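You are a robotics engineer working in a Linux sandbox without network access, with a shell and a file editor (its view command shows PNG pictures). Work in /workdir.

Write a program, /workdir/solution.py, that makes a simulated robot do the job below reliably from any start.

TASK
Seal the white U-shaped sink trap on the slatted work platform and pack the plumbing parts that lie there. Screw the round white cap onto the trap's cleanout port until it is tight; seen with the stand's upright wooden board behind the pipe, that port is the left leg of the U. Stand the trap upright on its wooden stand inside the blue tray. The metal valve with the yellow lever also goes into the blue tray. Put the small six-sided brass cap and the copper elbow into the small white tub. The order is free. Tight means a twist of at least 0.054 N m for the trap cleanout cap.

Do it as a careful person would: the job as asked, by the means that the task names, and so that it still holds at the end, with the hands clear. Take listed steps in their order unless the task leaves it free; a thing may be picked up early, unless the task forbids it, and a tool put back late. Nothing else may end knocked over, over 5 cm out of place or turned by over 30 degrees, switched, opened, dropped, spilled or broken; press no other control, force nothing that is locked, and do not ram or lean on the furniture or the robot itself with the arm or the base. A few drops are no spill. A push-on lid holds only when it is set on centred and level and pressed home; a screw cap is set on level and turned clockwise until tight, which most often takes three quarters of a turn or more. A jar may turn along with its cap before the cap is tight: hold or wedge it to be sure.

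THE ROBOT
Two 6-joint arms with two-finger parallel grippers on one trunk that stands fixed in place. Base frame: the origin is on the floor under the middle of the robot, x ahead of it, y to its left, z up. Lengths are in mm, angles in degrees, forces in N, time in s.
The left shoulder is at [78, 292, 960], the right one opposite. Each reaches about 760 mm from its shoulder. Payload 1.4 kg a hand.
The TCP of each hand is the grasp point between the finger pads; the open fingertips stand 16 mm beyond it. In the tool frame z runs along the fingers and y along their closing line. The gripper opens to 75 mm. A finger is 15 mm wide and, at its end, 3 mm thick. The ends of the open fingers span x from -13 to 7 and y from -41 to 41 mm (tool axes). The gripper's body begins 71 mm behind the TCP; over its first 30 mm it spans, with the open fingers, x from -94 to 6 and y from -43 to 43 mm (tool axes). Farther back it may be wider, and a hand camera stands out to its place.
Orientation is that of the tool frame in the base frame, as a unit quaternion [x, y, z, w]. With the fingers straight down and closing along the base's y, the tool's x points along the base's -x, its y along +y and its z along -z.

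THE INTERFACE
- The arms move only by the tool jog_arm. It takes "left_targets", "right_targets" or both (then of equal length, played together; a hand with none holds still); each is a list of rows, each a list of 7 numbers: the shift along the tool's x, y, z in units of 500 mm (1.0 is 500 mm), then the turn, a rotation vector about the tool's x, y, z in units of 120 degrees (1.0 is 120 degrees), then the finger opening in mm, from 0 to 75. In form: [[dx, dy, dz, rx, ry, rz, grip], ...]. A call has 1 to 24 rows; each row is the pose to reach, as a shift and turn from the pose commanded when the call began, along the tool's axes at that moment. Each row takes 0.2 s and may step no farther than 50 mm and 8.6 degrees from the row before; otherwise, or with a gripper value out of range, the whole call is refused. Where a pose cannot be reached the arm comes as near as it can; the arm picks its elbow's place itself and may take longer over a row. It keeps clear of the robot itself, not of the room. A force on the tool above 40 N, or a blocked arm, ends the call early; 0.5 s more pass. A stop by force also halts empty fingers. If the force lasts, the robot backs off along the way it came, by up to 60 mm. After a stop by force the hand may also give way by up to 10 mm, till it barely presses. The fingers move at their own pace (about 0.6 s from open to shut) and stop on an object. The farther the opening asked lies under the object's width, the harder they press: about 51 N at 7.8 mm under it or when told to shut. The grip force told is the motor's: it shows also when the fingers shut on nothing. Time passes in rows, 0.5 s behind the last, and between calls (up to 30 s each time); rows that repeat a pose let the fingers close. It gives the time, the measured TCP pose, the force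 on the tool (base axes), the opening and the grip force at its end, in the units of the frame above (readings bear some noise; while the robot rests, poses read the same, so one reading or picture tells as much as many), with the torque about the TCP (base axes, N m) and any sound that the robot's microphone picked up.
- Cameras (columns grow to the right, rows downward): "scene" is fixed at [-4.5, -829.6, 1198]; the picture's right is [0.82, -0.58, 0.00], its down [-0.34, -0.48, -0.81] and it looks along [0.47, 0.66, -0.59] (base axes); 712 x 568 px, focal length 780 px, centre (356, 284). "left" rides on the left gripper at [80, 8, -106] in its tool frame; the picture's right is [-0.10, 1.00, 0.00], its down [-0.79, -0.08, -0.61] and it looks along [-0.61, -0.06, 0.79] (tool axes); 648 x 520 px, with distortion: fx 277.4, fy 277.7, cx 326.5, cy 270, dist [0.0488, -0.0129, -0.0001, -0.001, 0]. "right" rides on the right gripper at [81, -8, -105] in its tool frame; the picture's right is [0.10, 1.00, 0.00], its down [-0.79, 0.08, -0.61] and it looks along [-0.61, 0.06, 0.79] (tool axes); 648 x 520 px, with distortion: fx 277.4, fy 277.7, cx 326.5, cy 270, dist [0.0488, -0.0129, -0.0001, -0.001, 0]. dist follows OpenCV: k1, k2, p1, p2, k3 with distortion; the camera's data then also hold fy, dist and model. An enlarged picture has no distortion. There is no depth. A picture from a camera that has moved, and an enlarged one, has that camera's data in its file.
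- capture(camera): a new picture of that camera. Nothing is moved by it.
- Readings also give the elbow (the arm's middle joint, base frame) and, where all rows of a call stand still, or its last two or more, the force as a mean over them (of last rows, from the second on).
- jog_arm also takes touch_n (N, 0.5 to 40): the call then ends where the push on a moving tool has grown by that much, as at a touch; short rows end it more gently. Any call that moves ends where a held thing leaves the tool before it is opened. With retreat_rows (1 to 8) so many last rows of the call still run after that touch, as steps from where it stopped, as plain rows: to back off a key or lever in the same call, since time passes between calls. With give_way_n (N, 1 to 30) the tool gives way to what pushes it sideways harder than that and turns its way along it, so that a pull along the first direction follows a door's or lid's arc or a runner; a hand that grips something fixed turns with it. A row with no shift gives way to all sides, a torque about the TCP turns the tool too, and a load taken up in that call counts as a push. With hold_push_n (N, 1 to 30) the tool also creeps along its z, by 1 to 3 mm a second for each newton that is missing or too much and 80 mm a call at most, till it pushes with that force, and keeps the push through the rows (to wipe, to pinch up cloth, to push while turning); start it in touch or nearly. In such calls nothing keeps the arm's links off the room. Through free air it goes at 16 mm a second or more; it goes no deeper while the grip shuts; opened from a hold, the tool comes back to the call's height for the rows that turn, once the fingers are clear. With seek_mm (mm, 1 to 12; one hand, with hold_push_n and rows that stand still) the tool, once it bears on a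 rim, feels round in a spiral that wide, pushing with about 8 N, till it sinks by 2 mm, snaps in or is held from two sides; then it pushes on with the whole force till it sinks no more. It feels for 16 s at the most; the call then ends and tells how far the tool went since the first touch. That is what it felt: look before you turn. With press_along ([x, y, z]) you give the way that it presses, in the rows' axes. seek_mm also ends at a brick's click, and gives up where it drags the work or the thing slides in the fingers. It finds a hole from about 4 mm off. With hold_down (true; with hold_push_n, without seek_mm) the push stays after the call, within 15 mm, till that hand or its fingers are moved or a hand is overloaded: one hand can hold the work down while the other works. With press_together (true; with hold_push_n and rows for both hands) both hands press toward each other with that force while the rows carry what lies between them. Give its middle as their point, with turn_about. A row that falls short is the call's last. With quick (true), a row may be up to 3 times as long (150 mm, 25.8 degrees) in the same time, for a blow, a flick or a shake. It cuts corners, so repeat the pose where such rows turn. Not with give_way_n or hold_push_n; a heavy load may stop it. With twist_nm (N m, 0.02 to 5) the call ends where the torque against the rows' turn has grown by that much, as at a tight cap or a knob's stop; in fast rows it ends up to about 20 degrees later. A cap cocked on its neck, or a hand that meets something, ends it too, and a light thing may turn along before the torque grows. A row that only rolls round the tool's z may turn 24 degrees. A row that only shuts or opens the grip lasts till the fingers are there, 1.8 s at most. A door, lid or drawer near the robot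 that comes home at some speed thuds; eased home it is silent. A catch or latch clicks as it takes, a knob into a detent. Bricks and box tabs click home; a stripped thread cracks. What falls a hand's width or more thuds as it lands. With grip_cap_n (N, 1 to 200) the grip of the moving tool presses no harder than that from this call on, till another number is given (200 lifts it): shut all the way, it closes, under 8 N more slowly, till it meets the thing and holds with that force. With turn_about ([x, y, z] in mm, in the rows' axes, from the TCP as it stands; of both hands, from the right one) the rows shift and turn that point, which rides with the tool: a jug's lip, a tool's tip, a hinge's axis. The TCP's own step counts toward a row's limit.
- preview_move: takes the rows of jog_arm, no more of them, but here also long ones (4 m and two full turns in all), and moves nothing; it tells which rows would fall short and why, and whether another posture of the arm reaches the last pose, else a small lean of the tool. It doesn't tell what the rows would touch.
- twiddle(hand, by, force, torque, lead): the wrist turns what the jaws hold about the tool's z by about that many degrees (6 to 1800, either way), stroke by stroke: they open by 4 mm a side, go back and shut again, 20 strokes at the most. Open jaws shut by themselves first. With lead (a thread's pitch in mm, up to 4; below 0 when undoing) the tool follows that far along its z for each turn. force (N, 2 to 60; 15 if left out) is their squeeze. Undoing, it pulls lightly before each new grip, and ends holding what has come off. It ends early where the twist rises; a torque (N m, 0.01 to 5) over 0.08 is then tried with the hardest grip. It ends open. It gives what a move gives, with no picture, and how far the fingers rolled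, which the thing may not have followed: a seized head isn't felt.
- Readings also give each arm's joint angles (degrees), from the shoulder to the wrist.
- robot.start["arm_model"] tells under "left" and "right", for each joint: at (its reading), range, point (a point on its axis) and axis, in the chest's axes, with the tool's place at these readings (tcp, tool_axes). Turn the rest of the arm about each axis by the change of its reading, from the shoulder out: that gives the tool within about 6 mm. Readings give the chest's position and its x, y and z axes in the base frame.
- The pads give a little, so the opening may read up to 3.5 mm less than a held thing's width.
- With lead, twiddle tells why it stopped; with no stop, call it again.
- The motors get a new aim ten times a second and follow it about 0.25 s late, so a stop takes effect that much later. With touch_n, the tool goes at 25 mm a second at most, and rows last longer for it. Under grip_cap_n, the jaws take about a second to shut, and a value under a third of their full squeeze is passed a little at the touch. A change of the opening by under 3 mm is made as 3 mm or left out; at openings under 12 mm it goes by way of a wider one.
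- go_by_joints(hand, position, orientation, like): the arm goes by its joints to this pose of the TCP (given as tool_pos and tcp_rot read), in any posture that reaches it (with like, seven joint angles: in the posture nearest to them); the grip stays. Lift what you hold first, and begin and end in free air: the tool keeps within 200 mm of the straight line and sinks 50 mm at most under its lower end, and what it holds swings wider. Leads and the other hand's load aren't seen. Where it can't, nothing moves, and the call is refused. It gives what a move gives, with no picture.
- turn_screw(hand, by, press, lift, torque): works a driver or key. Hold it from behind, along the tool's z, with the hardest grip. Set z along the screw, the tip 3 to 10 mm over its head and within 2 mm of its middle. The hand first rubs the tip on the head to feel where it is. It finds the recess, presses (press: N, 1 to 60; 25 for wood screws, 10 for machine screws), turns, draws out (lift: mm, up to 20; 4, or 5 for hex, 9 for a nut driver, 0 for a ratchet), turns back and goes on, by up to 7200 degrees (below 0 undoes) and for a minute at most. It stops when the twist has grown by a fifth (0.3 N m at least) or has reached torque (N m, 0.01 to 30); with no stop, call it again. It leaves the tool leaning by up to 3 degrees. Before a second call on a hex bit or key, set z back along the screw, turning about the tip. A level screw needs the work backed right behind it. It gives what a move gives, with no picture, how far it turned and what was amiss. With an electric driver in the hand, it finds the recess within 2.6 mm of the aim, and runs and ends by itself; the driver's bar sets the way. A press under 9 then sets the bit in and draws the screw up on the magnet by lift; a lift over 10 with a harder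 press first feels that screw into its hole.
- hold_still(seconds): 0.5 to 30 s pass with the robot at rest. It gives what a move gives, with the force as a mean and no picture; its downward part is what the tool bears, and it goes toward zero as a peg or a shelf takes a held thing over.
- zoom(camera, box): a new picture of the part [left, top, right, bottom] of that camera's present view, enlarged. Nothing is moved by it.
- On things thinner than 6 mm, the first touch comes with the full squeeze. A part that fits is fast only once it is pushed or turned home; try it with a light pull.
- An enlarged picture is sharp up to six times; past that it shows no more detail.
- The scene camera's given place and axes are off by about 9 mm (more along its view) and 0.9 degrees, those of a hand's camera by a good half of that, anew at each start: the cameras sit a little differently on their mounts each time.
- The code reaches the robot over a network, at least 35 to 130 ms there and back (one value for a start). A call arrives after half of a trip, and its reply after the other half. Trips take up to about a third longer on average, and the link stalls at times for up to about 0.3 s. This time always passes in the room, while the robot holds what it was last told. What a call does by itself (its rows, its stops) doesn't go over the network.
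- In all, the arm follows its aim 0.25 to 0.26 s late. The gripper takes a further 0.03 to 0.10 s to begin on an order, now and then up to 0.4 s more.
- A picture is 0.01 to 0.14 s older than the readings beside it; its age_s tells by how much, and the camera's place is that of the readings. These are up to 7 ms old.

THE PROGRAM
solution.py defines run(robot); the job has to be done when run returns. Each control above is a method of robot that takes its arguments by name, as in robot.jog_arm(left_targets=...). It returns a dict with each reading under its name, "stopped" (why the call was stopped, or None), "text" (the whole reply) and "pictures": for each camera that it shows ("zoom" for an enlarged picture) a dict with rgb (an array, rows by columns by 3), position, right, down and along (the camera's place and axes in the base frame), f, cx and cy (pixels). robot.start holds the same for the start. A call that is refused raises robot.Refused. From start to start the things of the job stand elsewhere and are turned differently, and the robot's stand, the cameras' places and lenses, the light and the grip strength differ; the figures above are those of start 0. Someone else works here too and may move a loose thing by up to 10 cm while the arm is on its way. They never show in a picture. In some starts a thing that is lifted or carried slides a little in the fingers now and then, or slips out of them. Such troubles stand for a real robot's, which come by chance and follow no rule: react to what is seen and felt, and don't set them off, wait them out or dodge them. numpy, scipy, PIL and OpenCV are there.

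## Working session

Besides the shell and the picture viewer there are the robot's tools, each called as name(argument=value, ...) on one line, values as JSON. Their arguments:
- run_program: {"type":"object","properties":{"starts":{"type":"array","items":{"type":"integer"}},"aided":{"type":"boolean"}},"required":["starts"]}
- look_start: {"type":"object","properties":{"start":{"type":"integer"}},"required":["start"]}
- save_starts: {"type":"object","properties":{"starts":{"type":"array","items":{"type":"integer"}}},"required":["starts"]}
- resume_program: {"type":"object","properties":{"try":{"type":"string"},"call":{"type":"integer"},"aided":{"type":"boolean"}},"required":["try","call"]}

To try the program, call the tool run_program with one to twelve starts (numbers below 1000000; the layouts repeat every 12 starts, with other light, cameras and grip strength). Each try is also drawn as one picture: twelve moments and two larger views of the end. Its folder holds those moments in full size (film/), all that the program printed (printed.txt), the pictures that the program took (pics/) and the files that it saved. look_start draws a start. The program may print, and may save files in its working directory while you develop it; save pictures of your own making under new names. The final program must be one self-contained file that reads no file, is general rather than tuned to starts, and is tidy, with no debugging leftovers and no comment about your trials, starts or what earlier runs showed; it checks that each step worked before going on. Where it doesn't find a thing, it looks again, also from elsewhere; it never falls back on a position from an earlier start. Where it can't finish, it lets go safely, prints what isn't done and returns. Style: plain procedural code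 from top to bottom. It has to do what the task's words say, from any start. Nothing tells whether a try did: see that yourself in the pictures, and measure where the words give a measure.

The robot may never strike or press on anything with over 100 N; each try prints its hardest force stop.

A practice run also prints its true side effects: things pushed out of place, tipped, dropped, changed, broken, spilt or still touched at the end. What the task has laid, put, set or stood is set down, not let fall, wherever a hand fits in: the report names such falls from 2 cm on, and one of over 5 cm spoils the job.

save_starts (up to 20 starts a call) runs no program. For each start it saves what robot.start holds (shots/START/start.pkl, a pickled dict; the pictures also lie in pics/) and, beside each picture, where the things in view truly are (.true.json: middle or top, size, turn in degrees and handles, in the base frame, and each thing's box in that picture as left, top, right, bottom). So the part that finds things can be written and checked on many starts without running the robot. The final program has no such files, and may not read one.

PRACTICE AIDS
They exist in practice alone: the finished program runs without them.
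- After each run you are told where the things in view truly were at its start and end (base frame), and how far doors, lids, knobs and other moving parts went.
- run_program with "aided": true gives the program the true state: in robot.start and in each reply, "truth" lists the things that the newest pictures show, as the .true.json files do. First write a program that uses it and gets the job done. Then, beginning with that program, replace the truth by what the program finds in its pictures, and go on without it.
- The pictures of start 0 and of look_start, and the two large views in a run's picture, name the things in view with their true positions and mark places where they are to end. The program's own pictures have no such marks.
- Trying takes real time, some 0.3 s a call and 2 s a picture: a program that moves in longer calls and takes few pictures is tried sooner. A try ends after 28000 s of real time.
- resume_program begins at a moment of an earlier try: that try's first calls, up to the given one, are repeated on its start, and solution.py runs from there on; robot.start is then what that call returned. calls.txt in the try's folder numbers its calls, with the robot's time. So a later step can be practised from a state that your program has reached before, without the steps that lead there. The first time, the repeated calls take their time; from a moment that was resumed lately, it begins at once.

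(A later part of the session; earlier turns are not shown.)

```bash
cd /workdir; cat src/a_geometry.py src/b_vision.py
```

```text
"""Cap the sink trap and pack the plumbing parts.

Poses are 4x4 matrices in the platform's frame: the origin is in the middle of its
top, x runs across the slats away from the robot, z is up. Units are mm and degrees.
Every hand picture is matched to the slats, which corrects the arm's own readings.
"""
from functools import cache

import cv2
import numpy as np
from numpy.linalg import inv, norm
from scipy.spatial import ConvexHull
from scipy.spatial.transform import Rotation

SIDE = {"left": 1, "right": -1}
ARMS = {}    # hand -> calibration and present state
THINGS = {}  # name -> pose where it was last seen
SCREWING = {}  # the cap's pose on the trap, how far it is turned, and whether it is tight


class Trouble(Exception):
    """A step did not work."""


# ---------------------------------------------------------------- geometry

def shift(x, y, z):
    offset = np.stack(np.broadcast_arrays(x, y, z), -1)
    pose = np.tile(np.eye(4), offset.shape[:-1] + (1, 1))
    pose[..., :3, 3] = offset
    return pose


def turn(axis, degrees):
    angle = np.radians(degrees)
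    i, j = ("xyz".index(axis) + 1) % 3, ("xyz".index(axis) + 2) % 3
    pose = np.tile(np.eye(4), np.shape(angle) + (1, 1))
    pose[..., i, i] = pose[..., j, j] = np.cos(angle)
    pose[..., j, i], pose[..., i, j] = np.sin(angle), -np.sin(angle)
    return pose


def motion(vector):
    """Pose of a shift and a rotation vector."""
    vector = np.asarray(vector, float)
    pose = shift(vector[..., 0], vector[..., 1], vector[..., 2])
    pose[..., :3, :3] = Rotation.from_rotvec(vector[..., 3:6], degrees=True).as_matrix()
    return pose


def between(first, second):
    """Shift and rotation vector from one pose to another, in the axes of the first."""
    step = inv(first) @ second
    spin = Rotation.from_matrix(step[..., :3, :3]).as_rotvec(degrees=True)
    return np.concatenate([step[..., :3, 3], spin], -1)


def apply(pose, points):
    return points @ np.swapaxes(pose[..., :3, :3], -1, -2) + pose[..., None, :3, 3]


def yaw_of(pose):
    return np.degrees(np.arctan2(pose[1, 0], pose[0, 0]))


def upright(pose, z):
    """The pose made level and set to this height."""
    return shift(pose[0, 3], pose[1, 3], z) @ turn("z", yaw_of(pose))


def grid(*axes):
    """All combinations of the given values, one flat array for each axis."""
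    return [values.ravel() for values in np.meshgrid(*axes, indexing="ij")]


def unit(vectors):
    return vectors / np.maximum(norm(vectors, axis=-1, keepdims=True), 1e-9)


def ramp(value, low, high):
    return np.clip((value - low) / (high - low), 0, 1)


# ---------------------------------------------------------------- shapes

def box(x, y, z):
    return np.stack(grid(x, y, z), -1).astype(float)


def prism(sides, radius, z, x=0, phase=0):
    angle, height = grid(np.radians(phase + 360 * np.arange(sides) / sides), z)
    return np.stack([x + radius * np.cos(angle), radius * np.sin(angle), height], -1)


def rounded_box(half_x, half_y, radius, z):
    corners = prism(16, radius, z, phase=11.25)
    return corners + np.sign(corners) * [half_x - radius, half_y - radius, 0]


def laid(points, z):
    """An upright shape laid along x with its axis at height z."""
    return points[:, [2, 0, 1]] + [0, 0, z]


def bend(radius, bore, angles):
    """Convex pieces of a pipe that curves round the z axis."""
    ring = prism(16, bore, [0], x=radius)[:, [0, 2, 1]]
    rings = apply(turn("z", angles), ring)
    return [np.vstack(pair) for pair in zip(rings, rings[1:])]


def inside(planes, points, margin):
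    return (points @ planes[:, :3].T + planes[:, 3] < margin).all(-1)


def make_shape(parts, spacing, **facts):
    """Edge samples and bounding planes of a list of (convex part, colour)."""
    hulls = [ConvexHull(corners) for corners, _ in parts]
    planes = [np.unique(hull.equations.round(4), axis=0) for hull in hulls]
    points, directions, faces, joined = [], [], [], []
    for hull, (corners, colour) in zip(hulls, parts):
        first = len(points)
        for face, corner in zip(*grid(range(len(hull.simplices)), range(3))):
            pair = hull.equations[[face, hull.neighbors[face, corner]]]
            if face < hull.neighbors[face, corner] and pair[0, :3] @ pair[1, :3] < 0.9999:
                start, end = corners[np.delete(hull.simplices[face], corner)]
                count = max(1, round(norm(end - start) / spacing))
                points += [start + (end - start) * (k + 0.5) / count for k in range(count)]
                directions += [unit(end - start)] * count
                faces += [pair] * count
        seams = np.zeros(len(points) - first, bool)
        for other, (other_corners, other_colour) in zip(planes, parts):
            if other_corners is not corners and other_colour == colour:
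                seams |= inside(other, np.array(points[first:]), 0.2)
        joined += list(seams)
    keep = ~np.array(joined)
    return dict(parts=parts, planes=planes, points=np.array(points)[keep],
                directions=np.array(directions)[keep], faces=np.array(faces)[keep], **facts)


def hidden(shape, eye, points):
    """Which points lie behind a part of the shape, seen from the eye."""
    behind = np.zeros(len(points), bool)
    for planes in shape["planes"]:
        near = points @ planes[:, :3].T + planes[:, 3] + 0.4
        far = planes[:, :3] @ eye + planes[:, 3] + 0.4
        crossing = near / np.where(abs(near - far) < 1e-9, 1e-9, near - far)
        enter = np.where(near > far, crossing, 0).max(1).clip(0)
        behind |= enter < np.where(near <= far, crossing, 1).min(1)
    return behind


def outline(shape, eye):
    """Points and directions of the silhouette and the sharp edges seen from the eye."""
    faces = shape["faces"]
    facing = faces[..., :3] @ eye + faces[..., 3] > 0
    sharp = (faces[:, 0, :3] * faces[:, 1, :3]).sum(-1) < 0.45
    chosen = np.flatnonzero((facing[:, 0] != facing[:, 1]) | (facing.all(1) & sharp))
    chosen = chosen[~hidden(shape, eye, shape["points"][chosen])]
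    return shape["points"][chosen], shape["directions"][chosen]


def container_shape(half_x, half_y, height, wall, colour, spacing):
    parts = [(rounded_box(half_x, half_y, 6, (0, height)), colour),
             (rounded_box(half_x - wall, half_y - wall, 3, (height - 0.2, height + 0.05)), "hollow")]
    return make_shape(parts, spacing, colour=colour, band=(3, height - 3), repeat=180,
                      room=(half_x - wall, half_y - wall))


def trap_shape(cap=None):
    """The trap on its stand; cap is the pose of the white cap on it, if it is on."""
    parts = [(box((-77.5, 62.5), (-50, 50), (0, 10)), "wood"),
             (box((-37, 77.5), (22.5, 32.5), (10, 84)), "wood")]
    for x, socket in ((PORT_X, (90, PORT_Z)), (47.5, (95, 120))):
        parts += [(prism(24, 21, socket, x), "white"),
                  (prism(24, 18.8, (socket[1] - 0.2, socket[1] + 0.05), x), "hollow"),
                  (prism(16, 19, (57, socket[0]), x), "white"),
                  (box((x - 23, x + 23), (-22.5, 22.5), (67, 75)), "clamp")]
    for piece in bend(27.5, 19, np.arange(180, 361, 30)):
        parts.append((piece[:, [0, 2, 1]] + [20, 0, 57], "white"))
    if cap is not None:
        parts.append((apply(cap, CAP), "white"))
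    return make_shape(parts, 4, colour="white", band=(96, 118), repeat=360)


def valve_shape():
    ball = np.vstack([prism(16, 17.5 * np.sqrt(1 - k * k), [23.5 * k]) for k in np.linspace(-0.75, 0.75, 7)])
    parts = [(laid(prism(6, 15.7, (17.5 * end, 42.5 * end), phase=30), 17.8), "yellow") for end in (-1, 1)]
    parts += [(laid(ball, 17.8), "steel"), (prism(12, 8, (30, 46)), "steel"), (prism(6, 5.8, (46, 52)), "steel"),
              (rounded_box(14, 8.6, 4, (48, 53)) + [28, 0, 0], "yellow")]
    return make_shape(parts, 2.5, colour="yellow", band=(14, 26), repeat=360)


def elbow_shape():
    socket = laid(prism(16, 12.5, (-24, -11.2)), 12.5) + [0, 11.2, 0]
    neck = laid(prism(16, 11.9, (-11.2, -3.8)), 12.5) + [0, 11.2, 0]
    pieces = [socket, socket[:, [1, 0, 2]], neck, neck[:, [1, 0, 2]]]
    pieces += [piece + [-3.8, -3.8, 12.5] for piece in bend(15, 11.9, np.arange(0, 91, 30))]
    return make_shape([(piece, "copper") for piece in pieces], 2.5, colour="copper", band=(10, 15), repeat=360)


PORT_X, PORT_Z = -7.5, 130  # mouth of the cleanout port on the trap
FLOOR = 3                   # height of the containers' floors
CAP = prism(8, 27, (0, 18))
SHAPES = {
    "tray": container_shape(119.5, 79.5, 60, 4, "blue", 6),
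    "tub": container_shape(49.5, 39.5, 50, 3, "white", 4),
    "trap": trap_shape(),
    "valve": valve_shape(),
    "elbow": elbow_shape(),
    "white cap": make_shape([(CAP, "white")], 2.5, colour="white", band=(2, 16), repeat=45),
    "brass cap": make_shape([(prism(6, 14.7, (0, 20), phase=30), "yellow")], 2, colour="yellow", band=(2, 18),
                            repeat=60),
}
SLATS, SLAT_HALF, PLATFORM_HALF = 48.6 * np.arange(-3, 4), 18.8, (165, 500)

# One finger in the tool's axes, y counted from its pad.
FINGER_OUTLINE = np.array([[7.7, 21.9, -51.5], [7, 6.4, -12.9], [6.5, 1.9, 14.6], [4.6, 0, 16], [-5.7, 0, 15.9],
                           [-18.1, -0.2, 0.6], [-32, 0.7, -15.5], [-49.2, 1.6, -36.4]])
FINGER = [np.vstack([box((-5.7, 6.5), (0, 2), [16]), box((-30, 7), (0, 6.4), [-13])]),
          np.vstack([box((-30, 7), (0, 6.4), [-13]), box((-62, 8), (0, 22), [-51]), box((-72, 8), (0, 23), [-62])]),
          box((-94, 8), (0, 23), (-71, -62))]


def gripper_parts(opening):
    fingers = [(part + [0, opening / 2, 0]) * [1, side, 1] for part in FINGER for side in (-1, 1)]
    return fingers + [box((-94, 10), (-43, 43), (-115, -66))]


@cache
def hand_points(opening):
    """Points on the edges of the gripper, the wrist, and the camera with its stalk."""
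    camera = apply(shift(87, 0, -115) @ turn("y", -38), box((-13, 13), (-21, 21), (-13, 13)))
    parts = gripper_parts(opening) + [camera, box((0, 80), (-14, 14), (-131, -119)), prism(6, 36, (-240, -115), -44)]
    return make_shape([(part, "black") for part in parts], 8)["points"]


# ---------------------------------------------------------------- kinematics

JOINT_LOW = np.array([-110, -86, 17, -86.5, -86, -116.5])
JOINT_HIGH = np.array([110, 116, 168, 86.5, 86, 116.5])

# An arm's calibration: pose of its base, joint offsets, sag under gravity, and present play.
CALIBRATION_GUESS = np.r_[np.zeros(12), 0, 0, 0, 0.8, 0.3, 0, np.zeros(6)]
CALIBRATION_SPREAD = np.r_[80, 5, 15, 1.2, 1.2, 2.5, 0.1, 2, 2, 2.5, 2, 2, 0.01, 0.5, 0.5, 0.5, 0.3, 0.01,
                           0.05, 0.12, 0.15, 0.25, 0.25, 0.3]


def chain(joints):
    """Pose of the TCP relative to the arm's base."""
    yaw, shoulder, elbow, pitch, swing, roll = np.moveaxis(joints, -1, 0)
    return (turn("z", yaw) @ shift(20, 0, 0) @ turn("y", shoulder - 90) @ shift(264, 0, 0) @ turn("y", elbow)
            @ shift(245, 0, 60) @ turn("y", pitch) @ shift(74, 0, 0) @ turn("z", swing) @ turn("y", 90)
            @ turn("z", roll) @ shift(44, 0, 166.3))


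def unchain(pose):
    """Joint angles for a pose relative to the arm's base; NaN beyond the arm's length."""
    wrist = pose @ [-44, 0, -166.3, 1]
    yaw = np.degrees(np.arctan2(wrist[..., 1], wrist[..., 0]))
    axes = turn("z", -yaw) @ pose
    swing = np.arcsin(np.clip(axes[..., 1, 2], -1, 1))
    dip = np.arctan2(-axes[..., 2, 2], axes[..., 0, 2])
    roll = np.arctan2(axes[..., 1, 0], axes[..., 1, 1])
    out = np.hypot(wrist[..., 0], wrist[..., 1]) - 20 - 74 * np.cos(dip)
    up = wrist[..., 2] + 74 * np.sin(dip)
    forearm = np.hypot(245, 60)
    cosine = (out ** 2 + up ** 2 - 264 ** 2 - forearm ** 2) / (2 * 264 * forearm)
    fold = np.arccos(np.where(abs(cosine) <= 1, cosine, np.nan))
    rise = np.arctan2(up, out) + np.arctan2(forearm * np.sin(fold), 264 + forearm * cosine)
    elbow = fold + np.arctan2(60, 245)
    return np.degrees(np.stack([np.radians(yaw), np.pi / 2 - rise, elbow, dip + rise - elbow, swing, roll], -1))


def joint_error(joints, calibration):
    """True joint angles less the read ones."""
    _, shoulder, elbow, pitch, swing, _ = np.moveaxis(np.radians(joints), -1, 0)
    load = np.sin(np.stack([0 * swing, shoulder, shoulder + elbow, shoulder + elbow + pitch, -swing, 0 * swing], -1))
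    return calibration[..., 6:12] + calibration[..., 12:18] * load + calibration[..., 18:]


def true_pose(joints, calibration):
    return motion(calibration[..., :6]) @ chain(joints + joint_error(joints, calibration))


def tool_pose(hand):
    return true_pose(ARMS[hand]["joints"], ARMS[hand]["calibration"])


def joints_for(hand, pose):
    """The readings at which the TCP truly has this pose."""
    calibration = ARMS[hand]["calibration"]
    joints = unchain(inv(motion(calibration[:6])) @ pose)
    return joints - joint_error(joints - joint_error(joints, calibration), calibration)


def slack(joints):
    """Degrees left to the nearest joint limit; negative where the pose cannot be reached."""
    return np.nan_to_num(np.minimum(joints - JOINT_LOW, JOINT_HIGH - joints).min(-1), nan=-99)


def pointing(position, yaw, tilt=0):
    """Tool pose with the fingers down, their tips swung out toward yaw by tilt."""
    return shift(*position) @ turn("z", yaw) @ turn("y", 180 - np.asarray(tilt, float))


# ---------------------------------------------------------------- pictures

def sample(image, pixels):
    flat = pixels.reshape(-1, 2).astype(np.float32)
    table = np.zeros((len(flat) // 512 + 1, 512, 2), np.float32)
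    table.reshape(-1, 2)[:len(flat)] = flat
    values = cv2.remap(image, table, None, cv2.INTER_LINEAR).reshape(-1, *image.shape[2:])
    return values[:len(flat)].reshape(pixels.shape[:-1] + image.shape[2:])


def project(view, pose, points):
    """Pixels of points whose frame has this pose in the camera's axes."""
    local = apply(pose, points)
    return local[..., :2] / np.maximum(local[..., 2:], 5) * view["focal"] + view["centre"]


def paint(image, view, pose, parts, value, rim=0):
    """Fill the silhouettes of convex parts."""
    for corners in parts:
        if apply(pose, corners)[:, 2].min() > 5:
            hull = cv2.convexHull(project(view, pose, corners).round().astype(np.int32))
            cv2.fillConvexPoly(image, hull, value)
            if rim:
                cv2.polylines(image, [hull], True, value, 2 * rim)


def make_view(picture):
    """The undistorted picture with the images that edges are sought in."""
    focal = np.array([picture["f"], picture.get("fy", picture["f"])])
    centre = np.array([picture["cx"], picture["cy"]])
    lens = np.array([[focal[0], 0, centre[0]], [0, focal[1], centre[1]], [0, 0, 1]])
    distortion = np.array(picture.get("dist", np.zeros(5)), float)
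    rgb = np.asarray(picture["rgb"], np.float32)
    valid = cv2.undistort(np.ones(rgb.shape[:2], np.float32), lens, distortion)
    rgb = cv2.GaussianBlur(cv2.undistort(rgb, lens, distortion), (0, 0), 0.6)
    warmth = rgb[..., 0] - 0.7 * rgb[..., 2]
    return dict(focal=focal, centre=centre, tone=np.log(rgb + 4), dark=-np.log(rgb.mean(2) + 10),
< truncated lines 344-370 >
...), -1, 1)
    return reach * (steps[best] + fine / 12), peak.any(1) & (top > faint)


def fit_edges(view, image, faint, model, placing, state, prior, reaches, noise):
    """Adjust a state till the model's edges lie on the picture's.

    placing(state) is the model's pose in the camera's axes, model(pose) its edges, and prior the
    expected state with its information matrix. Returns the state, its information, and the offset
    in pixels of each edge point in view (9 where no edge is found).
    """
    expected, information = prior
    known, offsets = information, np.zeros(0)
    for reach in reaches:
        pose = placing(state)
        points, directions = model(pose)
        pixels, normals = edge_pixels(view, pose, points, directions)
        seen = sample(view["clear"], pixels) > 0.99
        if seen.sum() < 8:
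            return state, information, np.zeros(0)
        points, pixels, normals = points[seen], pixels[seen], normals[seen]
        reach = np.clip(reach * view["focal"][0] / apply(pose, points)[:, 2], 2.5, 24)
        offsets, found = nearest_edges(image, pixels, normals, reach, faint)
        targets = pixels + offsets[:, None] * normals
        for _ in range(3):
            probes = state + np.vstack([0 * state, 1e-3 * np.eye(len(state))])
            misses = ((project(view, placing(probes), points) - targets) * normals).sum(-1)
            slopes = (misses[1:] - misses[0]) / 1e-3
            weighted = slopes * found / (noise * (1 + (misses[0] / (0.35 * reach)) ** 2)) ** 2
            known = weighted @ slopes.T + information
            state = state - np.linalg.solve(known, weighted @ misses[0] + information @ (state - expected))
        offsets = np.where(found, abs(misses[0]), 9)
    return state, known, offsets


def prior_of(expected, spread):
    return np.asarray(expected, float), np.diag(1 / np.square(spread))


# ---------------------------------------------------------------- calibration

def finger_edges(opening):
    points, directions = [], []
    for side in (-1, 1):
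        corners = ((FINGER_OUTLINE + [0, opening / 2, 0]) * [1, side, 1])[::side]
        for start, end in zip(corners, corners[1:]):
            for share in np.linspace(0.15, 0.85, int(norm(end - start) / 3) + 1):
                points.append(start + share * (end - start))
                directions.append(unit(end - start))
    return np.array(points), np.array(directions)


def calibrate_mount(hand, view):
    """Find where the camera sits on the gripper from the outline of the open fingers."""
    arm = ARMS[hand]
    edges = finger_edges(arm["opening"])
    sideways = np.arange(-15, 15.1, 1.5)
    shifts = np.stack(grid(sideways, sideways, np.arange(-36, 36.1, 3), [0], [0], [0]), -1)

    def placing(state):
        return motion(state) @ inv(arm["mount"])

    normals = edge_pixels(view, placing(np.zeros(6)), *edges)[1]
    merit = np.clip(contrast(view["dark"], project(view, placing(shifts), edges[0]), normals, 2.5), -0.5, 0.5)
    state, _, offsets = fit_edges(view, view["dark"], 0.1, lambda pose: edges, placing, shifts[merit.mean(1).argmax()],
                                  prior_of(np.zeros(6), [4, 4, 10, 0.35, 0.35, 0.35]), (2, 1.5, 1, 1), 0.7)
    if (offsets < 0.7).sum() < 0.6 * len(edges[0]):
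        raise Trouble(f"the {hand} fingers are not recognised in their picture")
    arm["mount"] = inv(placing(state))


def slat_edges(camera_x):
    """The long edges of the slats, directed so that the wood lies on the same side of each."""
    slat, side, y = grid(SLATS, (-1, 1), np.arange(-492, 493, 8))
    depth = np.where(side * (camera_x - slat) > 0, 2, 1)  # a rounded edge shows lower on the camera's side
    return np.stack([slat + side * SLAT_HALF, y, -depth], -1), np.outer(side, [0, 1, 0])


def search_platform(view, camera):
    """Rough camera pose over the slats, for a camera known to some degrees and a platform somewhere ahead."""
    slopes = np.stack([cv2.Sobel(view["warmth"], cv2.CV_32F, *order) for order in ((1, 0), (0, 1))], -1)
    size = norm(slopes, axis=-1) * view["clear"]
    rows, columns = np.nonzero(size > np.percentile(size, 90))
    pixels, across = np.stack([columns, rows], -1)[::4], unit(slopes[rows, columns])[::4]
    rays, beside, ahead = (np.c_[(p - view["centre"]) / view["focal"], np.ones(len(p))] @ camera[:3, :3].T
                           for p in (pixels, pixels + across[:, ::-1] * [-1, 1], pixels + across))
    planes = unit(np.cross(rays, beside))
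    useful = (abs(planes[:, 1]) < 0.2) & (unit(rays)[:, 2] < -0.3)
    rays, rising = rays[useful], np.sign(((ahead - rays) * planes).sum(-1) * planes[:, 0])[useful]
    slat, side = grid(SLATS, (-1, 1))
    comb = np.exp(-0.5 * ((np.arange(-200, 201, 2)[:, None] - slat - side * SLAT_HALF) / 2.5) ** 2) @ -side
    tilts = np.arange(-7, 7.1, 1.75)
    best = -np.inf, camera
    for spin in motion(np.stack(grid([0], [0], [0], tilts, tilts, np.arange(-7, 7.1, 0.875)), -1)):
        x = camera[0, 3] - camera[2, 3] * (rays @ spin[0, :3]) / (rays @ spin[2, :3])
        votes = np.correlate(np.bincount(np.clip(x / 2 + 176.5, 0, 352).astype(int), rising, 353)[1:-1], comb)
        if votes.max() > best[0]:
            place = camera[:3, 3] - [2 * votes.argmax() - 150, 0, 0]
            best = votes.max(), shift(*place) @ spin @ shift(*-camera[:3, 3]) @ camera
    return best[1]


def platform_middle(view, camera):
    """The x and y of the middle of the slats, for a camera that may be out by whole slats and along them."""
    xs, ys = (SLATS[1] - SLATS[0]) * np.arange(-5, 6), np.arange(-800, 801, 4)
    slat, y, side = grid(xs, ys, (-1, 1))
    pixels, normals = edge_pixels(view, inv(camera), np.stack([slat + side * SLAT_HALF, y, 0 * y - 1], -1),
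                                  np.outer(side, [0, 1, 0]))
    steps = np.clip(contrast(view["warmth"], pixels, normals, 1.2), -0.1, 0.1) - 0.015
    votes = (steps * sample(view["clear"], pixels)).reshape(len(xs), len(ys), 2).sum(-1)
    votes = cv2.blur(votes, (PLATFORM_HALF[1] // 2 + 1, len(SLATS)), borderType=cv2.BORDER_CONSTANT)
    i, j = np.unravel_index(votes.argmax(), votes.shape)
    return xs[i], ys[j]


def align(hand, view):
    """Match the picture to the slats, update the arm's calibration and set the view's camera pose."""
    arm = ARMS[hand]
    expected, doubt = arm["calibration"].copy(), arm["doubt"].copy()
    expected[18:] = doubt[18:] = doubt[:, 18:] = 0
    doubt[18:, 18:] = np.diag(CALIBRATION_SPREAD[18:] ** 2)
    doubt[:3, :3] += np.eye(3) * 0.1

    def placing(state):
        return inv(true_pose(arm["joints"], state) @ arm["mount"])

    def fit(state):
        state, known, offsets = fit_edges(view, view["warmth"], 0.08, lambda pose: slat_edges(inv(pose)[0, 3]),
                                          placing, state, (expected, inv(doubt)), (14, 8, 4, 3), 3)
        return state, known, (offsets < 0.8).sum() > max(40, 0.45 * (offsets < 9).sum())

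    state, known, view["aligned"] = fit(expected)
    if not arm["aligned"]:
        camera = inv(placing(expected))
        rough = search_platform(view, camera) @ inv(camera) @ motion(expected[:6])
        state, known, view["aligned"] = fit(np.r_[between(np.eye(4), rough), expected[6:]])
        if view["aligned"]:
            state[:2] -= platform_middle(view, inv(placing(state)))
            expected[1] = state[1]
            state, known, view["aligned"] = fit(state)
    if view["aligned"]:
        arm.update(calibration=state, doubt=inv(known), aligned=True)
    view["camera"] = tool_pose(hand) @ arm["mount"]


# ---------------------------------------------------------------- finding things

RARITY = dict(white=0, blue=0.7, yellow=1, copper=1)  # how surely a colour belongs to a thing


def add_colours(view):
    """How much each pixel looks like each material (0 to 1), judged against the platform's wood."""
    slat, x, y = grid(SLATS, (-10, 0, 10), np.arange(-490, 491, 4))
    pixels = project(view, inv(view["camera"]), np.stack([slat + x, y, 0 * y], -1))
    wood = sample(view["tone"], pixels[sample(view["clear"], pixels) > 0.99])
    tone = view["tone"]
    if len(wood):
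        order = np.argsort(wood[:, 0] - wood[:, 2])
        tone = tone - np.median(wood[order[len(order) // 4:]], axis=0)
    red, green, blue = cv2.split(cv2.GaussianBlur(tone, (0, 0), 0.8))
    red, blue = red - green, blue - green
    cool = (blue - red) / 2
    view["colours"] = dict(
        white=ramp(cool, 0.05, 0.11) * ramp(cool, 0.33, 0.26) * ramp(green, -1.1, -0.7),
        blue=ramp(cool, 0.22, 0.34) * ramp(green, -2, -1.6),
        yellow=ramp(-blue - red, 0.04, 0.16) * ramp(-blue, 0.06, 0.16),
        copper=ramp(red + 0.4 * blue, 0.03, 0.09) * ramp(green, -1.6, -1.1))


def corners_of(name):
    return [corners for corners, _ in SHAPES[name]["parts"]]


def add_edge_maps(view):
    """For each of eight level directions, how much an edge of that direction lies near each pixel."""
    right, down = (cv2.Sobel(view["tone"], cv2.CV_32F, *order, scale=0.25) for order in ((1, 0), (0, 1)))
    xx, xy, yy = (cv2.GaussianBlur(product.sum(2), (0, 0), 0.7) for product in (right ** 2, right * down, down ** 2))
    angle = 0.5 * np.arctan2(2 * xy, xx - yy)
    rows, columns = np.indices(angle.shape)
    offset = (columns - view["centre"][0]) * np.cos(angle) + (rows - view["centre"][1]) * np.sin(angle)
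    planes = np.stack([np.cos(angle), np.sin(angle), -offset / view["focal"][0]], -1) @ view["camera"][:3, :3].T
    heading = np.arctan2(planes[..., 0], -planes[..., 1])
    strength = ramp(np.sqrt(np.hypot(xx - yy, 2 * xy)), 0.05, 0.16) * (1 - 0.5 * np.sin(heading) ** 60)
    width = 2 * int(np.clip(2.7 * view["focal"][0] / view["camera"][2, 3], 1, 4)) + 1
    spread = cv2.getStructuringElement(cv2.MORPH_ELLIPSE, (width, width))
    maps = [cv2.dilate((strength * np.cos(heading - k * np.pi / 8) ** 8).astype(np.float32), spread) for k in range(8)]
    view["edge maps"] = np.stack(maps, -1)


def candidates(view, name, count, area):
    """Upright poses within an area (x range, y range) that best match the picture's edges and colours."""
    shape, cell = SHAPES[name], 3
    points, directions = outline(shape, np.array([1.0, 1, 5000]))
    keep = np.flatnonzero(abs(directions[:, 2]) < 0.5)
    keep = keep[::len(keep) // 80 + 1]
    points, directions = points[keep], directions[keep]
    heights, level = np.unique(5 * np.round(points[:, 2] / 5), return_inverse=True)
    radius = norm(points[:, :2], axis=1).max() + 8
    pad = int(radius / cell) + 2
    xs, ys = (np.arange(low - pad * cell, high + pad * cell, cell) for low, high in area)

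    def layer(image, z):
        pixels = project(view, inv(view["camera"]), np.stack(grid(xs, ys, [z]), -1))
        clear = sample(view["clear"], pixels)[:, None]
        values = sample(image, pixels).reshape(len(pixels), -1) * clear + 0.4 * (1 - clear)
        return values.T.reshape(-1, len(xs), len(ys))

    colour = np.min([layer(view["colours"][shape["colour"]], z) for z in shape["band"]], axis=0)
    layers = np.vstack([layer(view["edge maps"], z) for z in heights] + [colour])
    windows = np.lib.stride_tricks.sliding_window_view((250 * layers).astype(np.uint8),
                                                       (len(xs) - 2 * pad, len(ys) - 2 * pad), (1, 2))
    spots = np.stack(grid(*[np.linspace(-radius, radius, 13)] * 2, [np.mean(shape["band"])]), -1)
    spots = spots[norm(spots[:, :2], axis=1) <= radius]
    coloured = [planes for planes, part in zip(shape["planes"], shape["parts"]) if part[1] == shape["colour"]]
    body, near = (np.any([inside(planes, spots, margin) for planes in coloured], axis=0) for margin in (-1, 2))
    weights = body / body.sum() - RARITY[shape["colour"]] * ~near / (~near).sum()
    spots, weights = spots[weights != 0], weights[weights != 0].astype(np.float32)
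    yaws = np.linspace(0, shape["repeat"], int(shape["repeat"] * radius / 380) + 1, endpoint=False)
    merits = []
    for yaw in yaws:
        i, j = (apply(turn("z", yaw), points)[:, :2] / cell + pad).round().astype(int).T
        heading = np.round((np.degrees(np.arctan2(directions[:, 1], directions[:, 0])) + yaw) / 22.5).astype(int)
        edges = windows[8 * level + heading % 8, i, j].sum(0, dtype=np.uint16) / len(i)
        i, j = (apply(turn("z", yaw), spots)[:, :2] / cell + pad).round().astype(int).T
        tint = np.tensordot(weights, windows[-1, i, j], 1) * (0.25 + RARITY[shape["colour"]])
        merits.append((edges + tint) / 250)
    merits, poses = np.array(merits), []
    while len(poses) < count and merits.max() > 0.6:
        k, i, j = np.unravel_index(merits.argmax(), merits.shape)
        poses.append(shift(xs[i + pad], ys[j + pad], 0) @ turn("z", yaws[k]))
        alike = abs((yaws - yaws[k] + shape["repeat"] / 2) % shape["repeat"] - shape["repeat"] / 2) <= 25
        merits[alike, max(i - 3, 0):i + 4, max(j - 3, 0):j + 4] = 0
    return poses


def fit_thing(view, name, pose, spread, reaches, frame=None):
    """Fit a thing's pose, letting it move by about spread in the given frame (its own by default).

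    Returns the pose, how well the picture bears it out (0 to 1), and the share of it that is in view.
    """
    shape = SHAPES[name]
    frame = pose if frame is None else frame

    def placing(state):
        return inv(view["camera"]) @ frame @ motion(state) @ inv(frame) @ pose

    def model(local):
        return outline(shape, inv(local)[:3, 3])

    likeness, rarity = view["colours"][shape["colour"]], RARITY[shape["colour"]]
    image = np.dstack([view["tone"] * (1 - 0.5 * rarity), likeness * (0.1 + 0.4 * rarity)])
    local = placing(fit_edges(view, image, 0.06, model, placing, np.zeros(6), prior_of(np.zeros(6), spread),
                              reaches, 1.5)[0])
    pixels, normals = edge_pixels(view, local, *model(local))
    seen = sample(view["clear"], pixels) > 0.99
    area = np.zeros_like(view["clear"])
    for corners, colour in sorted(shape["parts"], key=lambda part: -norm(apply(local, part[0]).mean(0))):
        if colour != "hollow":
            paint(area, view, local, [corners], int(colour == shape["colour"]))
    if seen.sum() < 8 or not (area * view["clear"]).any():
        return pose, 0, 0
    pixels, normals = pixels[seen], normals[seen]
    across = np.max([contrast(image, pixels + step * normals, normals) for step in (-0.8, 0, 0.8)], axis=0)
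    along = contrast(image, pixels, normals[:, ::-1] * [-1, 1])
    edges = ramp(across, 0.03, 0.12) * ramp(along / (across + 0.01), 0.65, 0.3)
    width = 2 * int(5 * view["focal"][0] / norm(local[:3, 3])) + 3
    ring = cv2.dilate(area, np.ones((width, width), np.uint8)) - area
    within, around = (np.average(likeness, weights=part * view["clear"] + 1e-9) for part in (area, ring))
    return view["camera"] @ local, edges.mean() * ramp(within - rarity * around, 0, 0.5 + 0.4 * rarity), seen.mean()
```

```bash
cd /workdir; sed -n 34,70p src/b_vision.py; cat src/c_arm.py src/e_look.py
```

```text
    rgb = np.asarray(picture["rgb"], np.float32)
    valid = cv2.undistort(np.ones(rgb.shape[:2], np.float32), lens, distortion)
    rgb = cv2.GaussianBlur(cv2.undistort(rgb, lens, distortion), (0, 0), 0.6)
    warmth = rgb[..., 0] - 0.7 * rgb[..., 2]
    return dict(focal=focal, centre=centre, tone=np.log(rgb + 4), dark=-np.log(rgb.mean(2) + 10),
                warmth=warmth / max(np.percentile(warmth, 90), 10),
                clear=cv2.erode(valid, np.ones((7, 7), np.uint8), borderValue=0).round())


def contrast(image, pixels, normals, gap=0.8):
    """Step across an edge: signed in a grey image, its size in a colour image."""
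    step = sample(image, pixels - gap * normals) - sample(image, pixels + gap * normals)
    return step if image.ndim == 2 else norm(step, axis=-1)


def edge_pixels(view, pose, points, directions):
    pixels = project(view, pose, points)
    along = unit(project(view, pose, points + 0.1 * directions) - pixels)
    return pixels, along[..., ::-1] * [-1, 1]


def nearest_edges(image, pixels, normals, reach, faint):
    """How far along each normal the picture's edge lies, and whether there is one."""
    steps = np.linspace(-1, 1, 25)
    strength = contrast(image, pixels[:, None] + (reach[:, None] * steps)[..., None] * normals[:, None],
                        normals[:, None])
    rows = np.arange(len(pixels))
    peak = (strength[:, 1:-1] >= strength[:, :-2]) & (strength[:, 1:-1] > strength[:, 2:])
    merit = np.minimum(strength, 3 * faint + 0.2 * strength) * np.exp(-steps ** 2)
    best = np.where(peak, merit[:, 1:-1], -9).argmax(1) + 1
    before, top, after = (strength[rows, best + k] for k in (-1, 0, 1))
    fine = np.clip(0.5 * (before - after) / np.minimum(before - 2 * top + after, -1e-6), -1, 1)
    return reach * (steps[best] + fine / 12), peak.any(1) & (top > faint)


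def fit_edges(view, image, faint, model, placing, state, prior, reaches, noise):
    """Adjust a state till the model's edges lie on the picture's.

# ---------------------------------------------------------------- moving the arms

FRICTION_LAG = np.array([0.15, 0.7, 0.35, 0.25, 0.2, 0.25])  # how far each joint trails
STIFFNESS = np.array([80, 80, 80, 10, 10, 10])               # of the joints, in N m per radian
PLATFORM_GUESS = np.array([500, 0, 500])                     # in the base frame, where the search begins


def arm_base(hand):
    return shift(60, 300 * SIDE[hand], 960)


def read_arms(reply):
    for hand, side in SIDE.items():
        angles = reply[hand + "_joint angles"]
        joints = np.array([-side * angles[0], angles[1], angles[3], angles[4],
                           side * (angles[5] - 90), -side * angles[6]])
        pose = chain(joints)
        pose[:3, 3] = reply[hand + "_tool_pos"] - arm_base(hand)[:3, 3]
        finer = unchain(pose)
        ARMS[hand].update(joints=finer if abs(finer - joints).max() < 0.3 else joints,
                          opening=reply[hand + "_opening"], squeeze=reply[hand + "_finger_force"])


def set_up(start):
    THINGS.clear()
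    for hand in SIDE:
        calibration = CALIBRATION_GUESS.copy()
        calibration[:3] = arm_base(hand)[:3, 3] - PLATFORM_GUESS
        ARMS[hand] = dict(calibration=calibration, doubt=np.diag(CALIBRATION_SPREAD ** 2), aligned=False, grip=75,
                          command=None, heading=np.ones(6), load=0, held=None)
    read_arms(start)
    for hand, arm in ARMS.items():
        picture = start["pictures"][hand]
        camera = shift(*picture["position"])
        axes = np.array([picture["right"], picture["down"], picture["along"]], float).T
        camera[:3, :3] = Rotation.from_matrix(axes).as_matrix()
        arm["mount"] = inv(arm_base(hand) @ chain(arm["joints"])) @ camera


def jump(robot, hand, joints):
    """Go by the robot's own joint motion, which also makes the commanded pose known."""
    pose = arm_base(hand) @ chain(joints)
    read_arms(robot.go_by_joints(hand=hand, position=pose[:3, 3].tolist(),
                                 orientation=Rotation.from_matrix(pose[:3, :3]).as_quat().tolist()))
    ARMS[hand]["command"] = joints


def row_lengths(joints, pace, spin):
    steps = between(chain(joints[:-1]), chain(joints[1:]))
    return np.maximum(norm(steps[:, :3], axis=1) / pace, norm(steps[:, 3:], axis=1) / spin)


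def send(robot, hand, commands):
    """Play joint commands as rows of jog_arm; returns the last reply."""
    arm = ARMS[hand]
    if arm["command"] is None:
        jump(robot, hand, arm["joints"])
    corners = np.vstack([arm["command"], commands])
    commands = np.vstack([np.linspace(a, b, int(length) + 2)[1:]
                          for a, b, length in zip(corners, corners[1:], row_lengths(corners, 45, 8))])
    for first in range(0, len(commands), 24):
        part = commands[first:first + 24]
        rows = between(chain(arm["command"]), chain(part)) / np.repeat([500, 120], 3)
        reply = robot.jog_arm(**{hand + "_targets": np.c_[rows, [arm["grip"]] * len(rows)].tolist()})
        read_arms(reply)
        arm["command"] = part[-1]
        if reply["stopped"] or abs(arm["joints"] - part[-1]).max() > 6:
            arm["command"] = None
            break
    return reply


def sag(joints):
    """Degrees by which the joints give way to each newton that hangs on the TCP."""
    levers = np.degrees(chain(joints + 0.01 * np.eye(6))[:, 2, 3] - chain(joints)[2, 3]) / 10
    return np.degrees(levers / STIFFNESS)


def follow(robot, hand, path, pace=30):
    """Move through joint readings, leading each joint by what friction and load make it trail."""
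    arm = ARMS[hand]
    corners = np.vstack([arm["joints"], path])
    fine = np.vstack([corners[0]] + [np.linspace(a, b, 5)[1:] for a, b in zip(corners, corners[1:])])
    travelled = np.r_[0, np.cumsum(row_lengths(fine, pace, 6) + 1e-6)]
    share = np.linspace(0, 1, int(1.4 * travelled[-1]) + 4)[1:]
    share = np.sin(np.pi / 2 * share) ** 1.5
    commands, anchor = [], arm["joints"]
    for joints in np.stack([np.interp(share * travelled[-1], travelled, angles) for angles in fine.T], -1):
        moving = abs(joints - anchor) > 0.04
        arm["heading"] = np.where(moving, np.sign(joints - anchor), arm["heading"])
        anchor = np.where(moving, joints, anchor)
        commands.append(joints + arm["heading"] * FRICTION_LAG + arm["load"] * sag(joints))
    reply = send(robot, hand, commands)
    if arm["command"] is None:
        raise Trouble(f"the {hand} arm was held up ({reply['stopped']})")
    return reply


def straight(start, end):
    """Poses along the straight way from one pose to another."""
    step = between(start, end)
    count = int(max(norm(step[:3]) / 10, norm(step[3:]) / 4)) + 1
    return start @ motion(np.linspace(0, 1, count + 1)[1:, None] * step)


def move(robot, hand, pose, pace=20, tolerance=3.0, free=True):
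    """Move the TCP straight to a pose, and correct till it is there."""
    for _ in range(5):
        path = joints_for(hand, straight(tool_pose(hand), pose))
        if slack(path).min() < -1:
            raise Trouble(f"the {hand} arm cannot reach")
        reply = follow(robot, hand, path, pace)
        miss = between(tool_pose(hand), pose)
        if norm(miss[:3]) + 1.5 * norm(miss[3:]) < tolerance or not free:
            break
    return reply


def set_grip(robot, hand, opening):
    arm = ARMS[hand]
    arm["grip"] = float(np.clip(opening, 0, 75))
    return send(robot, hand, [arm["joints"] if arm["command"] is None else arm["command"]] * 3)


# ---------------------------------------------------------------- looking

TYPICAL_SCORE = {"tray": 0.83, "trap": 0.85, "tub": 0.92, "white cap": 0.9, "valve": 0.55, "elbow": 0.52,
                 "brass cap": 0.8}
LOOKALIKES = {"tub": ["trap"], "white cap": ["trap", "tub"], "brass cap": ["valve"]}
PLATFORM_AREA = (-170, 170), (-540, 540)
LYING = [8, 8, 0.4, 0.4, 0.4, 8]  # how freely a thing's pose is fitted while it lies on the platform


def look(robot, hand):
    """A new picture of a hand's camera, matched to the platform."""
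    arm = ARMS[hand]
    view = make_view(robot.capture(camera=hand)["pictures"][hand])
    if not arm["aligned"]:
        calibrate_mount(hand, view)
    paint(view["clear"], view, inv(arm["mount"]), gripper_parts(arm["opening"]), 0, 3)
    view["unladen"] = view["clear"].copy()
    if arm["held"]:
        paint(view["clear"], view, inv(arm["mount"]) @ arm["hold"], corners_of(arm["held"]), 0, 3)
    align(hand, view)
    add_colours(view)
    add_edge_maps(view)
    return view


def view_for(view, name):
    """The view without the parts in which other things hide this one or could be taken for it."""
    clear = view["clear"].copy()
    local = {other: inv(view["camera"]) @ pose for other, pose in THINGS.items()}
    for other in THINGS.keys() - {name}:
        alike, around = other in LOOKALIKES.get(name, []), other == HOMES.get(name) and is_packed(name)
        within = name == HOMES.get(other) and is_packed(other)
        if alike or around or within or name in local and norm(local[other][:3, 3]) < norm(local[name][:3, 3]):
            free = np.ones_like(clear)
            paint(free, view, local[other], corners_of(other), 0, 1)
            if around:
                paint(free, view, local[other], corners_of(other)[1:], 1)
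            clear *= free
    return dict(view, clear=clear)


def locate(view, name, thorough):
    """Best pose of a thing in the picture and how sure it is (about 1); sought near its last place, if it has one."""
    view = view_for(view, name)

    def fit(pose):
        pose, score, share = fit_thing(view, name, pose, LYING, (4, 3, 2, 1.5))
        return pose, score / TYPICAL_SCORE[name] * ramp(share, 0.1, 0.45), share

    fits, area = [], PLATFORM_AREA
    if name in THINGS:
        fits, area = [fit(THINGS[name])], THINGS[name][:2, 3:] + [-130, 130]
    if thorough or not fits or fits[0][1] < 0.85 and fits[0][2] > 0.45:
        fits += [fit(pose) for pose in candidates(view, name, 5, area)]
    return max(fits, key=lambda fit: fit[1], default=(None, 0))[:2]


def note(name, pose):
    """Record a thing's pose; what lies in it goes with it."""
    if name in THINGS:
        repeat = SHAPES[name]["repeat"]
        pose = pose @ turn("z", -repeat * round(yaw_of(inv(THINGS[name]) @ pose) / repeat))
        for content in [content for content, home in HOMES.items() if home == name and is_packed(content)]:
            THINGS[content] = pose @ inv(THINGS[name]) @ THINGS[content]
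    THINGS[name] = pose
    if name in HOMES or name == "white cap":
        THINGS[name] = upright(pose, FLOOR if name in HOMES and is_packed(name) else 0)


def observe(robot, hand, sought=None):
    """Take a picture and note the things that it shows; returns their names and the view."""
    view, seen = look(robot, hand), []
    for name in TYPICAL_SCORE:
        if name != ARMS[hand]["held"] and (name != "white cap" or SCREWING["cap"] is None) and ARMS[hand]["aligned"]:
            pose, quality = locate(view, name, name == sought)
            stays = name in THINGS and quality > 0 and norm((pose - THINGS[name])[:2, 3]) < 15
            if quality > (0.6 if stays else 0.85):
                note(name, pose)
                seen.append(name)
    return seen, view
```

```bash
cd /workdir; cat src/d_plan.py
```

```text
# ---------------------------------------------------------------- planning

HOMES = {"elbow": "tub", "brass cap": "tub", "valve": "tray", "trap": "tray"}
MAP_HALF = np.array([360, 660])  # of the obstacle map, which has a cell for each mm
PINCH = 8                        # how far beyond the TCP things are taken
OPEN_TO_TAKE, OPEN_TO_LEAVE = 18, 8
FALLS, FALL_COSTS = np.array([0, 7, 14, 28]), (0, 15, 50, 300)  # a thing is let go higher only where the hand has no room
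RELAY_COST = 60                  # of setting a thing down on the way and taking it anew
TILTS = (0, 10, 20, 27, 34, 40, 45, 50)


def grasp_table(*groups):
    """Tool poses on a thing, from groups of (point, yaws, tilts, width, cost)."""
    rows = [(pointing(point, yaw, tilt) @ shift(0, 0, -PINCH), width, cost + 0.3 * abs(tilt))
            for point, yaws, tilts, width, cost in groups for yaw in yaws for tilt in tilts]
    return dict(zip(("poses", "widths", "costs"), map(np.array, zip(*rows))))


def trap_grasps(cap=None):
    """The trap is taken by its port, or by the cap once that is on."""
    if cap is None:
        return grasp_table(((PORT_X, 0, 115), (-30, 0, 30, 150, 180, 210), TILTS[:6], 42, 0))
    return grasp_table(((PORT_X, 0, cap[2, 3] + 8), yaw_of(cap) + FLATS, TILTS[:6], 50, 0))


FLATS = 22.5 + 45 * np.arange(8)
GRASPS = {
    "trap": trap_grasps(),
    "white cap": grasp_table(((0, 0, 12), FLATS, TILTS[:5], 50, 0)),
    "brass cap": grasp_table(((0, 0, 15), range(30, 360, 60), (-15,) + TILTS, 26, 0)),
    "elbow": grasp_table(((-17, 11.2, 14), (0, 180), TILTS, 25, 0), ((11.2, -17, 14), (90, 270), TILTS, 25, 0)),
    "valve": grasp_table(((0, 0, 17), (0, 180), (-15,) + TILTS, 35, 0),
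                         ((-33, 0, 17), (0, 180), TILTS, 27, 15), ((33, 0, 17), (0, 180), TILTS, 27, 15),
                         ((17, 0, 50), (90, 270), (10, 20, 30, 40, 50, 55, 60), 50, 250)),
}


def spots(xs, ys, zs, yaws):
    x, y, z, yaw = grid(xs, ys, zs, yaws)
    return shift(x, y, z) @ turn("z", yaw)


def some(mask, count):
    """Up to count indices, spread evenly over those where the mask holds."""
    return np.random.default_rng(0).permutation(np.flatnonzero(mask))[:count]


def obstacle_map(things, without=None):
    """Heights of the obstacles and, for each height, every cell's distance from what is at least that high."""
    heights = np.zeros(2 * MAP_HALF, np.uint8)
    for name in things.keys() - {without}:
        layer = np.zeros_like(heights)
        for corners, colour in sorted(SHAPES[name]["parts"], key=lambda part: part[0][:, 2].max()):
            corners = apply(things[name], corners)
            hull = cv2.convexHull((corners[:, :2] + MAP_HALF)[:, ::-1].round().astype(np.int32))
            if colour != "hollow" or "room" in SHAPES[name]:
                cv2.fillConvexPoly(layer, hull, FLOOR if colour == "hollow" else 3 * int(corners[:, 2].max() / 3 + 2))
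        heights = np.maximum(heights, layer)
    levels = np.unique(heights)
    distances = [cv2.distanceTransform(np.uint8(heights < level), cv2.DIST_L2, 5).clip(0, 99).astype(np.uint8)
                 for level in [*levels, 255]]
    return levels, np.array(distances)


def clearance(obstacles, poses, points):
    """For each pose, the least level distance between the points and an obstacle."""
    levels, distances = obstacles
    layer_at = np.searchsorted(levels, np.arange(256)).astype(np.int32)
    gaps = np.zeros(len(poses))
    for first in range(0, len(poses), 200):
        part = poses[first:first + 200].astype(np.float32)
        x, y, z = (part[:, k] @ np.c_[points, np.ones(len(points))].T.astype(np.float32) for k in range(3))
        i, j = ((value + half + 0.5).clip(0, 2 * half - 1).astype(np.int32) for value, half in zip((x, y), MAP_HALF))
        gaps[first:first + 200] = distances[layer_at[z.clip(0, 255).astype(np.int32)], i, j].min(1)
    return gaps


def footprint(name):
    """Points on and within a thing's outline from above, just over the floor that it stands on."""
    above, ground = np.array([1.0, 1, 5000]), np.stack(grid(*[np.arange(-120, 121, 15)] * 2, [0]), -1)
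    edge = outline(SHAPES[name], above)[0] * [1, 1, 0]
    edge = edge[np.unique(edge // 5, axis=0, return_index=True)[1]]
    return np.vstack([edge, ground[hidden(SHAPES[name], above, ground)]]) + [0, 0, FLOOR + 2]


def crowding(gap):
    return np.where(gap >= 2, 250 / np.clip(gap, 2, 25) - 10, np.inf)


def strain(hand, poses):
    """Cost of poses near the arm's limits; the last stretch of the elbow gains little reach and counts more."""
    joints = joints_for(hand, poses)
    left = np.fmin(slack(joints), (joints[..., 2] - JOINT_LOW[2]) / 3)
    return np.where(left > 0, 100 / (np.clip(left, 0, 19) + 1) - 5, np.inf)


def grasp_costs(hand, obstacles, places, grasps, wider, onward=shift(0, 0, 70)):
    """Cost of each grasp (columns) on a thing in each place (rows), where the arm must also reach onward from it."""
    tools = places[:, None] @ grasps["poses"]
    costs = strain(hand, tools)
    able = np.isfinite(costs)
    costs[able] += 0.5 * strain(hand, onward @ tools[able])
    for width in np.unique(grasps["widths"]):
        able = np.isfinite(costs) & (grasps["widths"] == width)
        costs[able] += crowding(clearance(obstacles, tools[able], hand_points(min(width + wider, 75))))
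    return costs


def about_port(degrees):
    """A clockwise turn about the axis of the trap's port."""
    axis = shift(*apply(THINGS["trap"], np.array([[PORT_X, 0, 0]]))[0])
    return axis @ turn("z", -np.asarray(degrees, float)) @ inv(axis)


def platform_places(name):
    """Free places on the middle of the platform, each on a slat. Places are given in the frame of their anchor."""
    places = spots(SLATS[1:-1], np.arange(-280, 281, 28), [0], np.arange(0, SHAPES[name]["repeat"], 22.5))
    reach = abs(apply(places, footprint(name))[..., 0]).max(1)
    costs = 3 * crowding(clearance(obstacle_map(THINGS, name), places, footprint(name)) / 2)
    keep = some(np.isfinite(costs) & (reach < PLATFORM_HALF[0]), 900)
    return dict(anchor=None, places=places[keep], costs=costs[keep])


def screwing_cost(places):
    """How awkward it is to screw the cap on with the trap in each of these places."""
    ports = places @ shift(PORT_X, 0, PORT_Z + 20)
    costs = []
    for hand in SIDE:
        outward = ports[:, :2, 3] - ARMS[hand]["calibration"][:2]
        yaws = np.degrees(np.arctan2(outward[:, 1], outward[:, 0]))
        costs.append(sum(strain(hand, pointing(ports[:, :3, 3].T, yaws + roll)) for roll in (-70, 0, 70)))
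    obstacles = obstacle_map(THINGS, "trap")
    swept = [places @ shift(PORT_X, 0, 0) @ turn("z", angle) @ shift(-PORT_X, 0, 0) for angle in (0, -20, -40)]
    gap = np.min([clearance(obstacles, poses, footprint("trap")) for poses in swept], axis=0)
    return 2 * np.min(costs, axis=0) + crowding(np.maximum(gap, 2))


def working_places():
    """Places for the trap where the cap is easily screwed on, the nearer the better."""
    goal = platform_places("trap")
    distance = norm(goal["places"][:, :2, 3] - THINGS["trap"][:2, 3], axis=1)
    return dict(goal, costs=goal["costs"] + screwing_cost(goal["places"]) + 0.1 * distance)


def port_places():
    places = spots([PORT_X], [0], [PORT_Z + 12], np.arange(0, 45, 7.5))
    return dict(anchor="trap", places=places, costs=np.zeros(len(places)))


def is_packed(name):
    if name not in THINGS or HOMES[name] not in THINGS:
        return False
    x, y, z = (inv(THINGS[HOMES[name]]) @ THINGS[name])[:3, 3]
    return (np.abs([x, y]) < SHAPES[HOMES[name]]["room"]).all() and z < 40


def home_places(name, partner=None):
    """Places for a thing in its container that leave room for a partner that is still to come."""
    home, room = THINGS[HOMES[name]], SHAPES[HOMES[name]]["room"]
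    xs, ys = (np.linspace(-half, half, 2 * int(half ** 0.5 * 2) + 1) for half in room)
    places = spots(xs, ys, [FLOOR] if name == "trap" else FLOOR + FALLS, np.arange(0, SHAPES[name]["repeat"], 15))
    places = places[(abs(apply(places, footprint(name))[..., :2]).max(1) < np.subtract(room, 2)).all(1)]
    places = places[some(np.ones(len(places)), 12000)]
    costs = crowding(clearance(obstacle_map(THINGS, name), home @ places, footprint(name)))
    costs += np.interp(places[:, 2, 3] - FLOOR, FALLS, FALL_COSTS)
    if partner:
        costs += partner_costs(name, home @ shift(0, 0, FLOOR - places[:, 2, 3]) @ places, partner)
    keep = np.argsort(costs)[:min(2500, np.isfinite(costs).sum())]
    return dict(anchor=HOMES[name], places=places[keep], costs=costs[keep])


def partner_costs(name, places, partner):
    """For each place of a thing, the least cost of then adding its partner."""
    goal, grasps = home_places(partner), GRASPS[partner]
    obstacles = obstacle_map(THINGS, partner)
    taking = [grasp_costs(hand, obstacles, THINGS[partner][None], grasps, OPEN_TO_TAKE) for hand in SIDE]
    totals = np.min([leaving_costs(hand, partner, goal, obstacles) + np.minimum(costs, RELAY_COST + 30)
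                     for hand, costs in zip(SIDE, taking)], axis=0) + grasps["costs"]
    alone, frames, best = obstacle_map({name: np.eye(4)}), inv(places), np.full(len(places), np.inf)
    for row in some(totals.min(1) < totals.min(initial=np.inf) + 120, 400):
        grasp, place = totals[row].argmin(), THINGS[goal["anchor"]] @ goal["places"][row]
        fingers = apply(grasps["poses"][grasp], hand_points(grasps["widths"][grasp] + OPEN_TO_LEAVE))
        points = apply(place, np.vstack([footprint(partner), fingers]))
        open_ = (best > totals[row, grasp]) & (clearance(alone, frames, points[::12]) >= 2)
        gaps = clearance(alone, frames[open_], points[points[:, 2] < 65])
        best[open_] = np.minimum(best[open_], totals[row, grasp] + crowding(gaps))
    return best


def leaving_costs(hand, name, goal, obstacles, grasps=None):
    """Cost of leaving a thing in each place of a goal (rows) with each grasp (columns)."""
    places = THINGS.get(goal["anchor"], np.eye(4)) @ goal["places"]
    onward = about_port(60) if goal["anchor"] == "trap" else shift(0, 0, 70)
    return goal["costs"][:, None] + grasp_costs(hand, obstacles, places, grasps or GRASPS[name], OPEN_TO_LEAVE, onward)


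def plan_step(name, goal):
    """The cheapest next step that takes a thing to a goal, or to a place from where it gets there."""
    obstacles, grasps = obstacle_map(THINGS, name), GRASPS[name]

    def onward_costs(places, leaving):
        return np.array([grasp_costs(hand, obstacles, places, grasps, OPEN_TO_TAKE) + grasps["costs"] + costs
                         for hand, costs in zip(SIDE, leaving)])

    def best_step(goal):
        leaving = [leaving_costs(hand, name, goal, obstacles).min(0, initial=np.inf) for hand in SIDE]
        totals = onward_costs(THINGS[name][None], leaving)[:, 0]
        hand, grasp = np.unravel_index(totals.argmin(), totals.shape)
        return dict(cost=totals.min(), name=name, hand=list(SIDE)[hand], grasp=grasps["poses"][grasp],
                    width=grasps["widths"][grasp], goal=goal), leaving

    step, leaving = best_step(goal)
    if step["cost"] > np.min(leaving) + RELAY_COST:
        relay = platform_places(name)
        relay["costs"] += onward_costs(relay["places"], leaving).min((0, 2)) + RELAY_COST
        step = min(step, best_step(relay)[0], key=lambda step: step["cost"])
    return step
```

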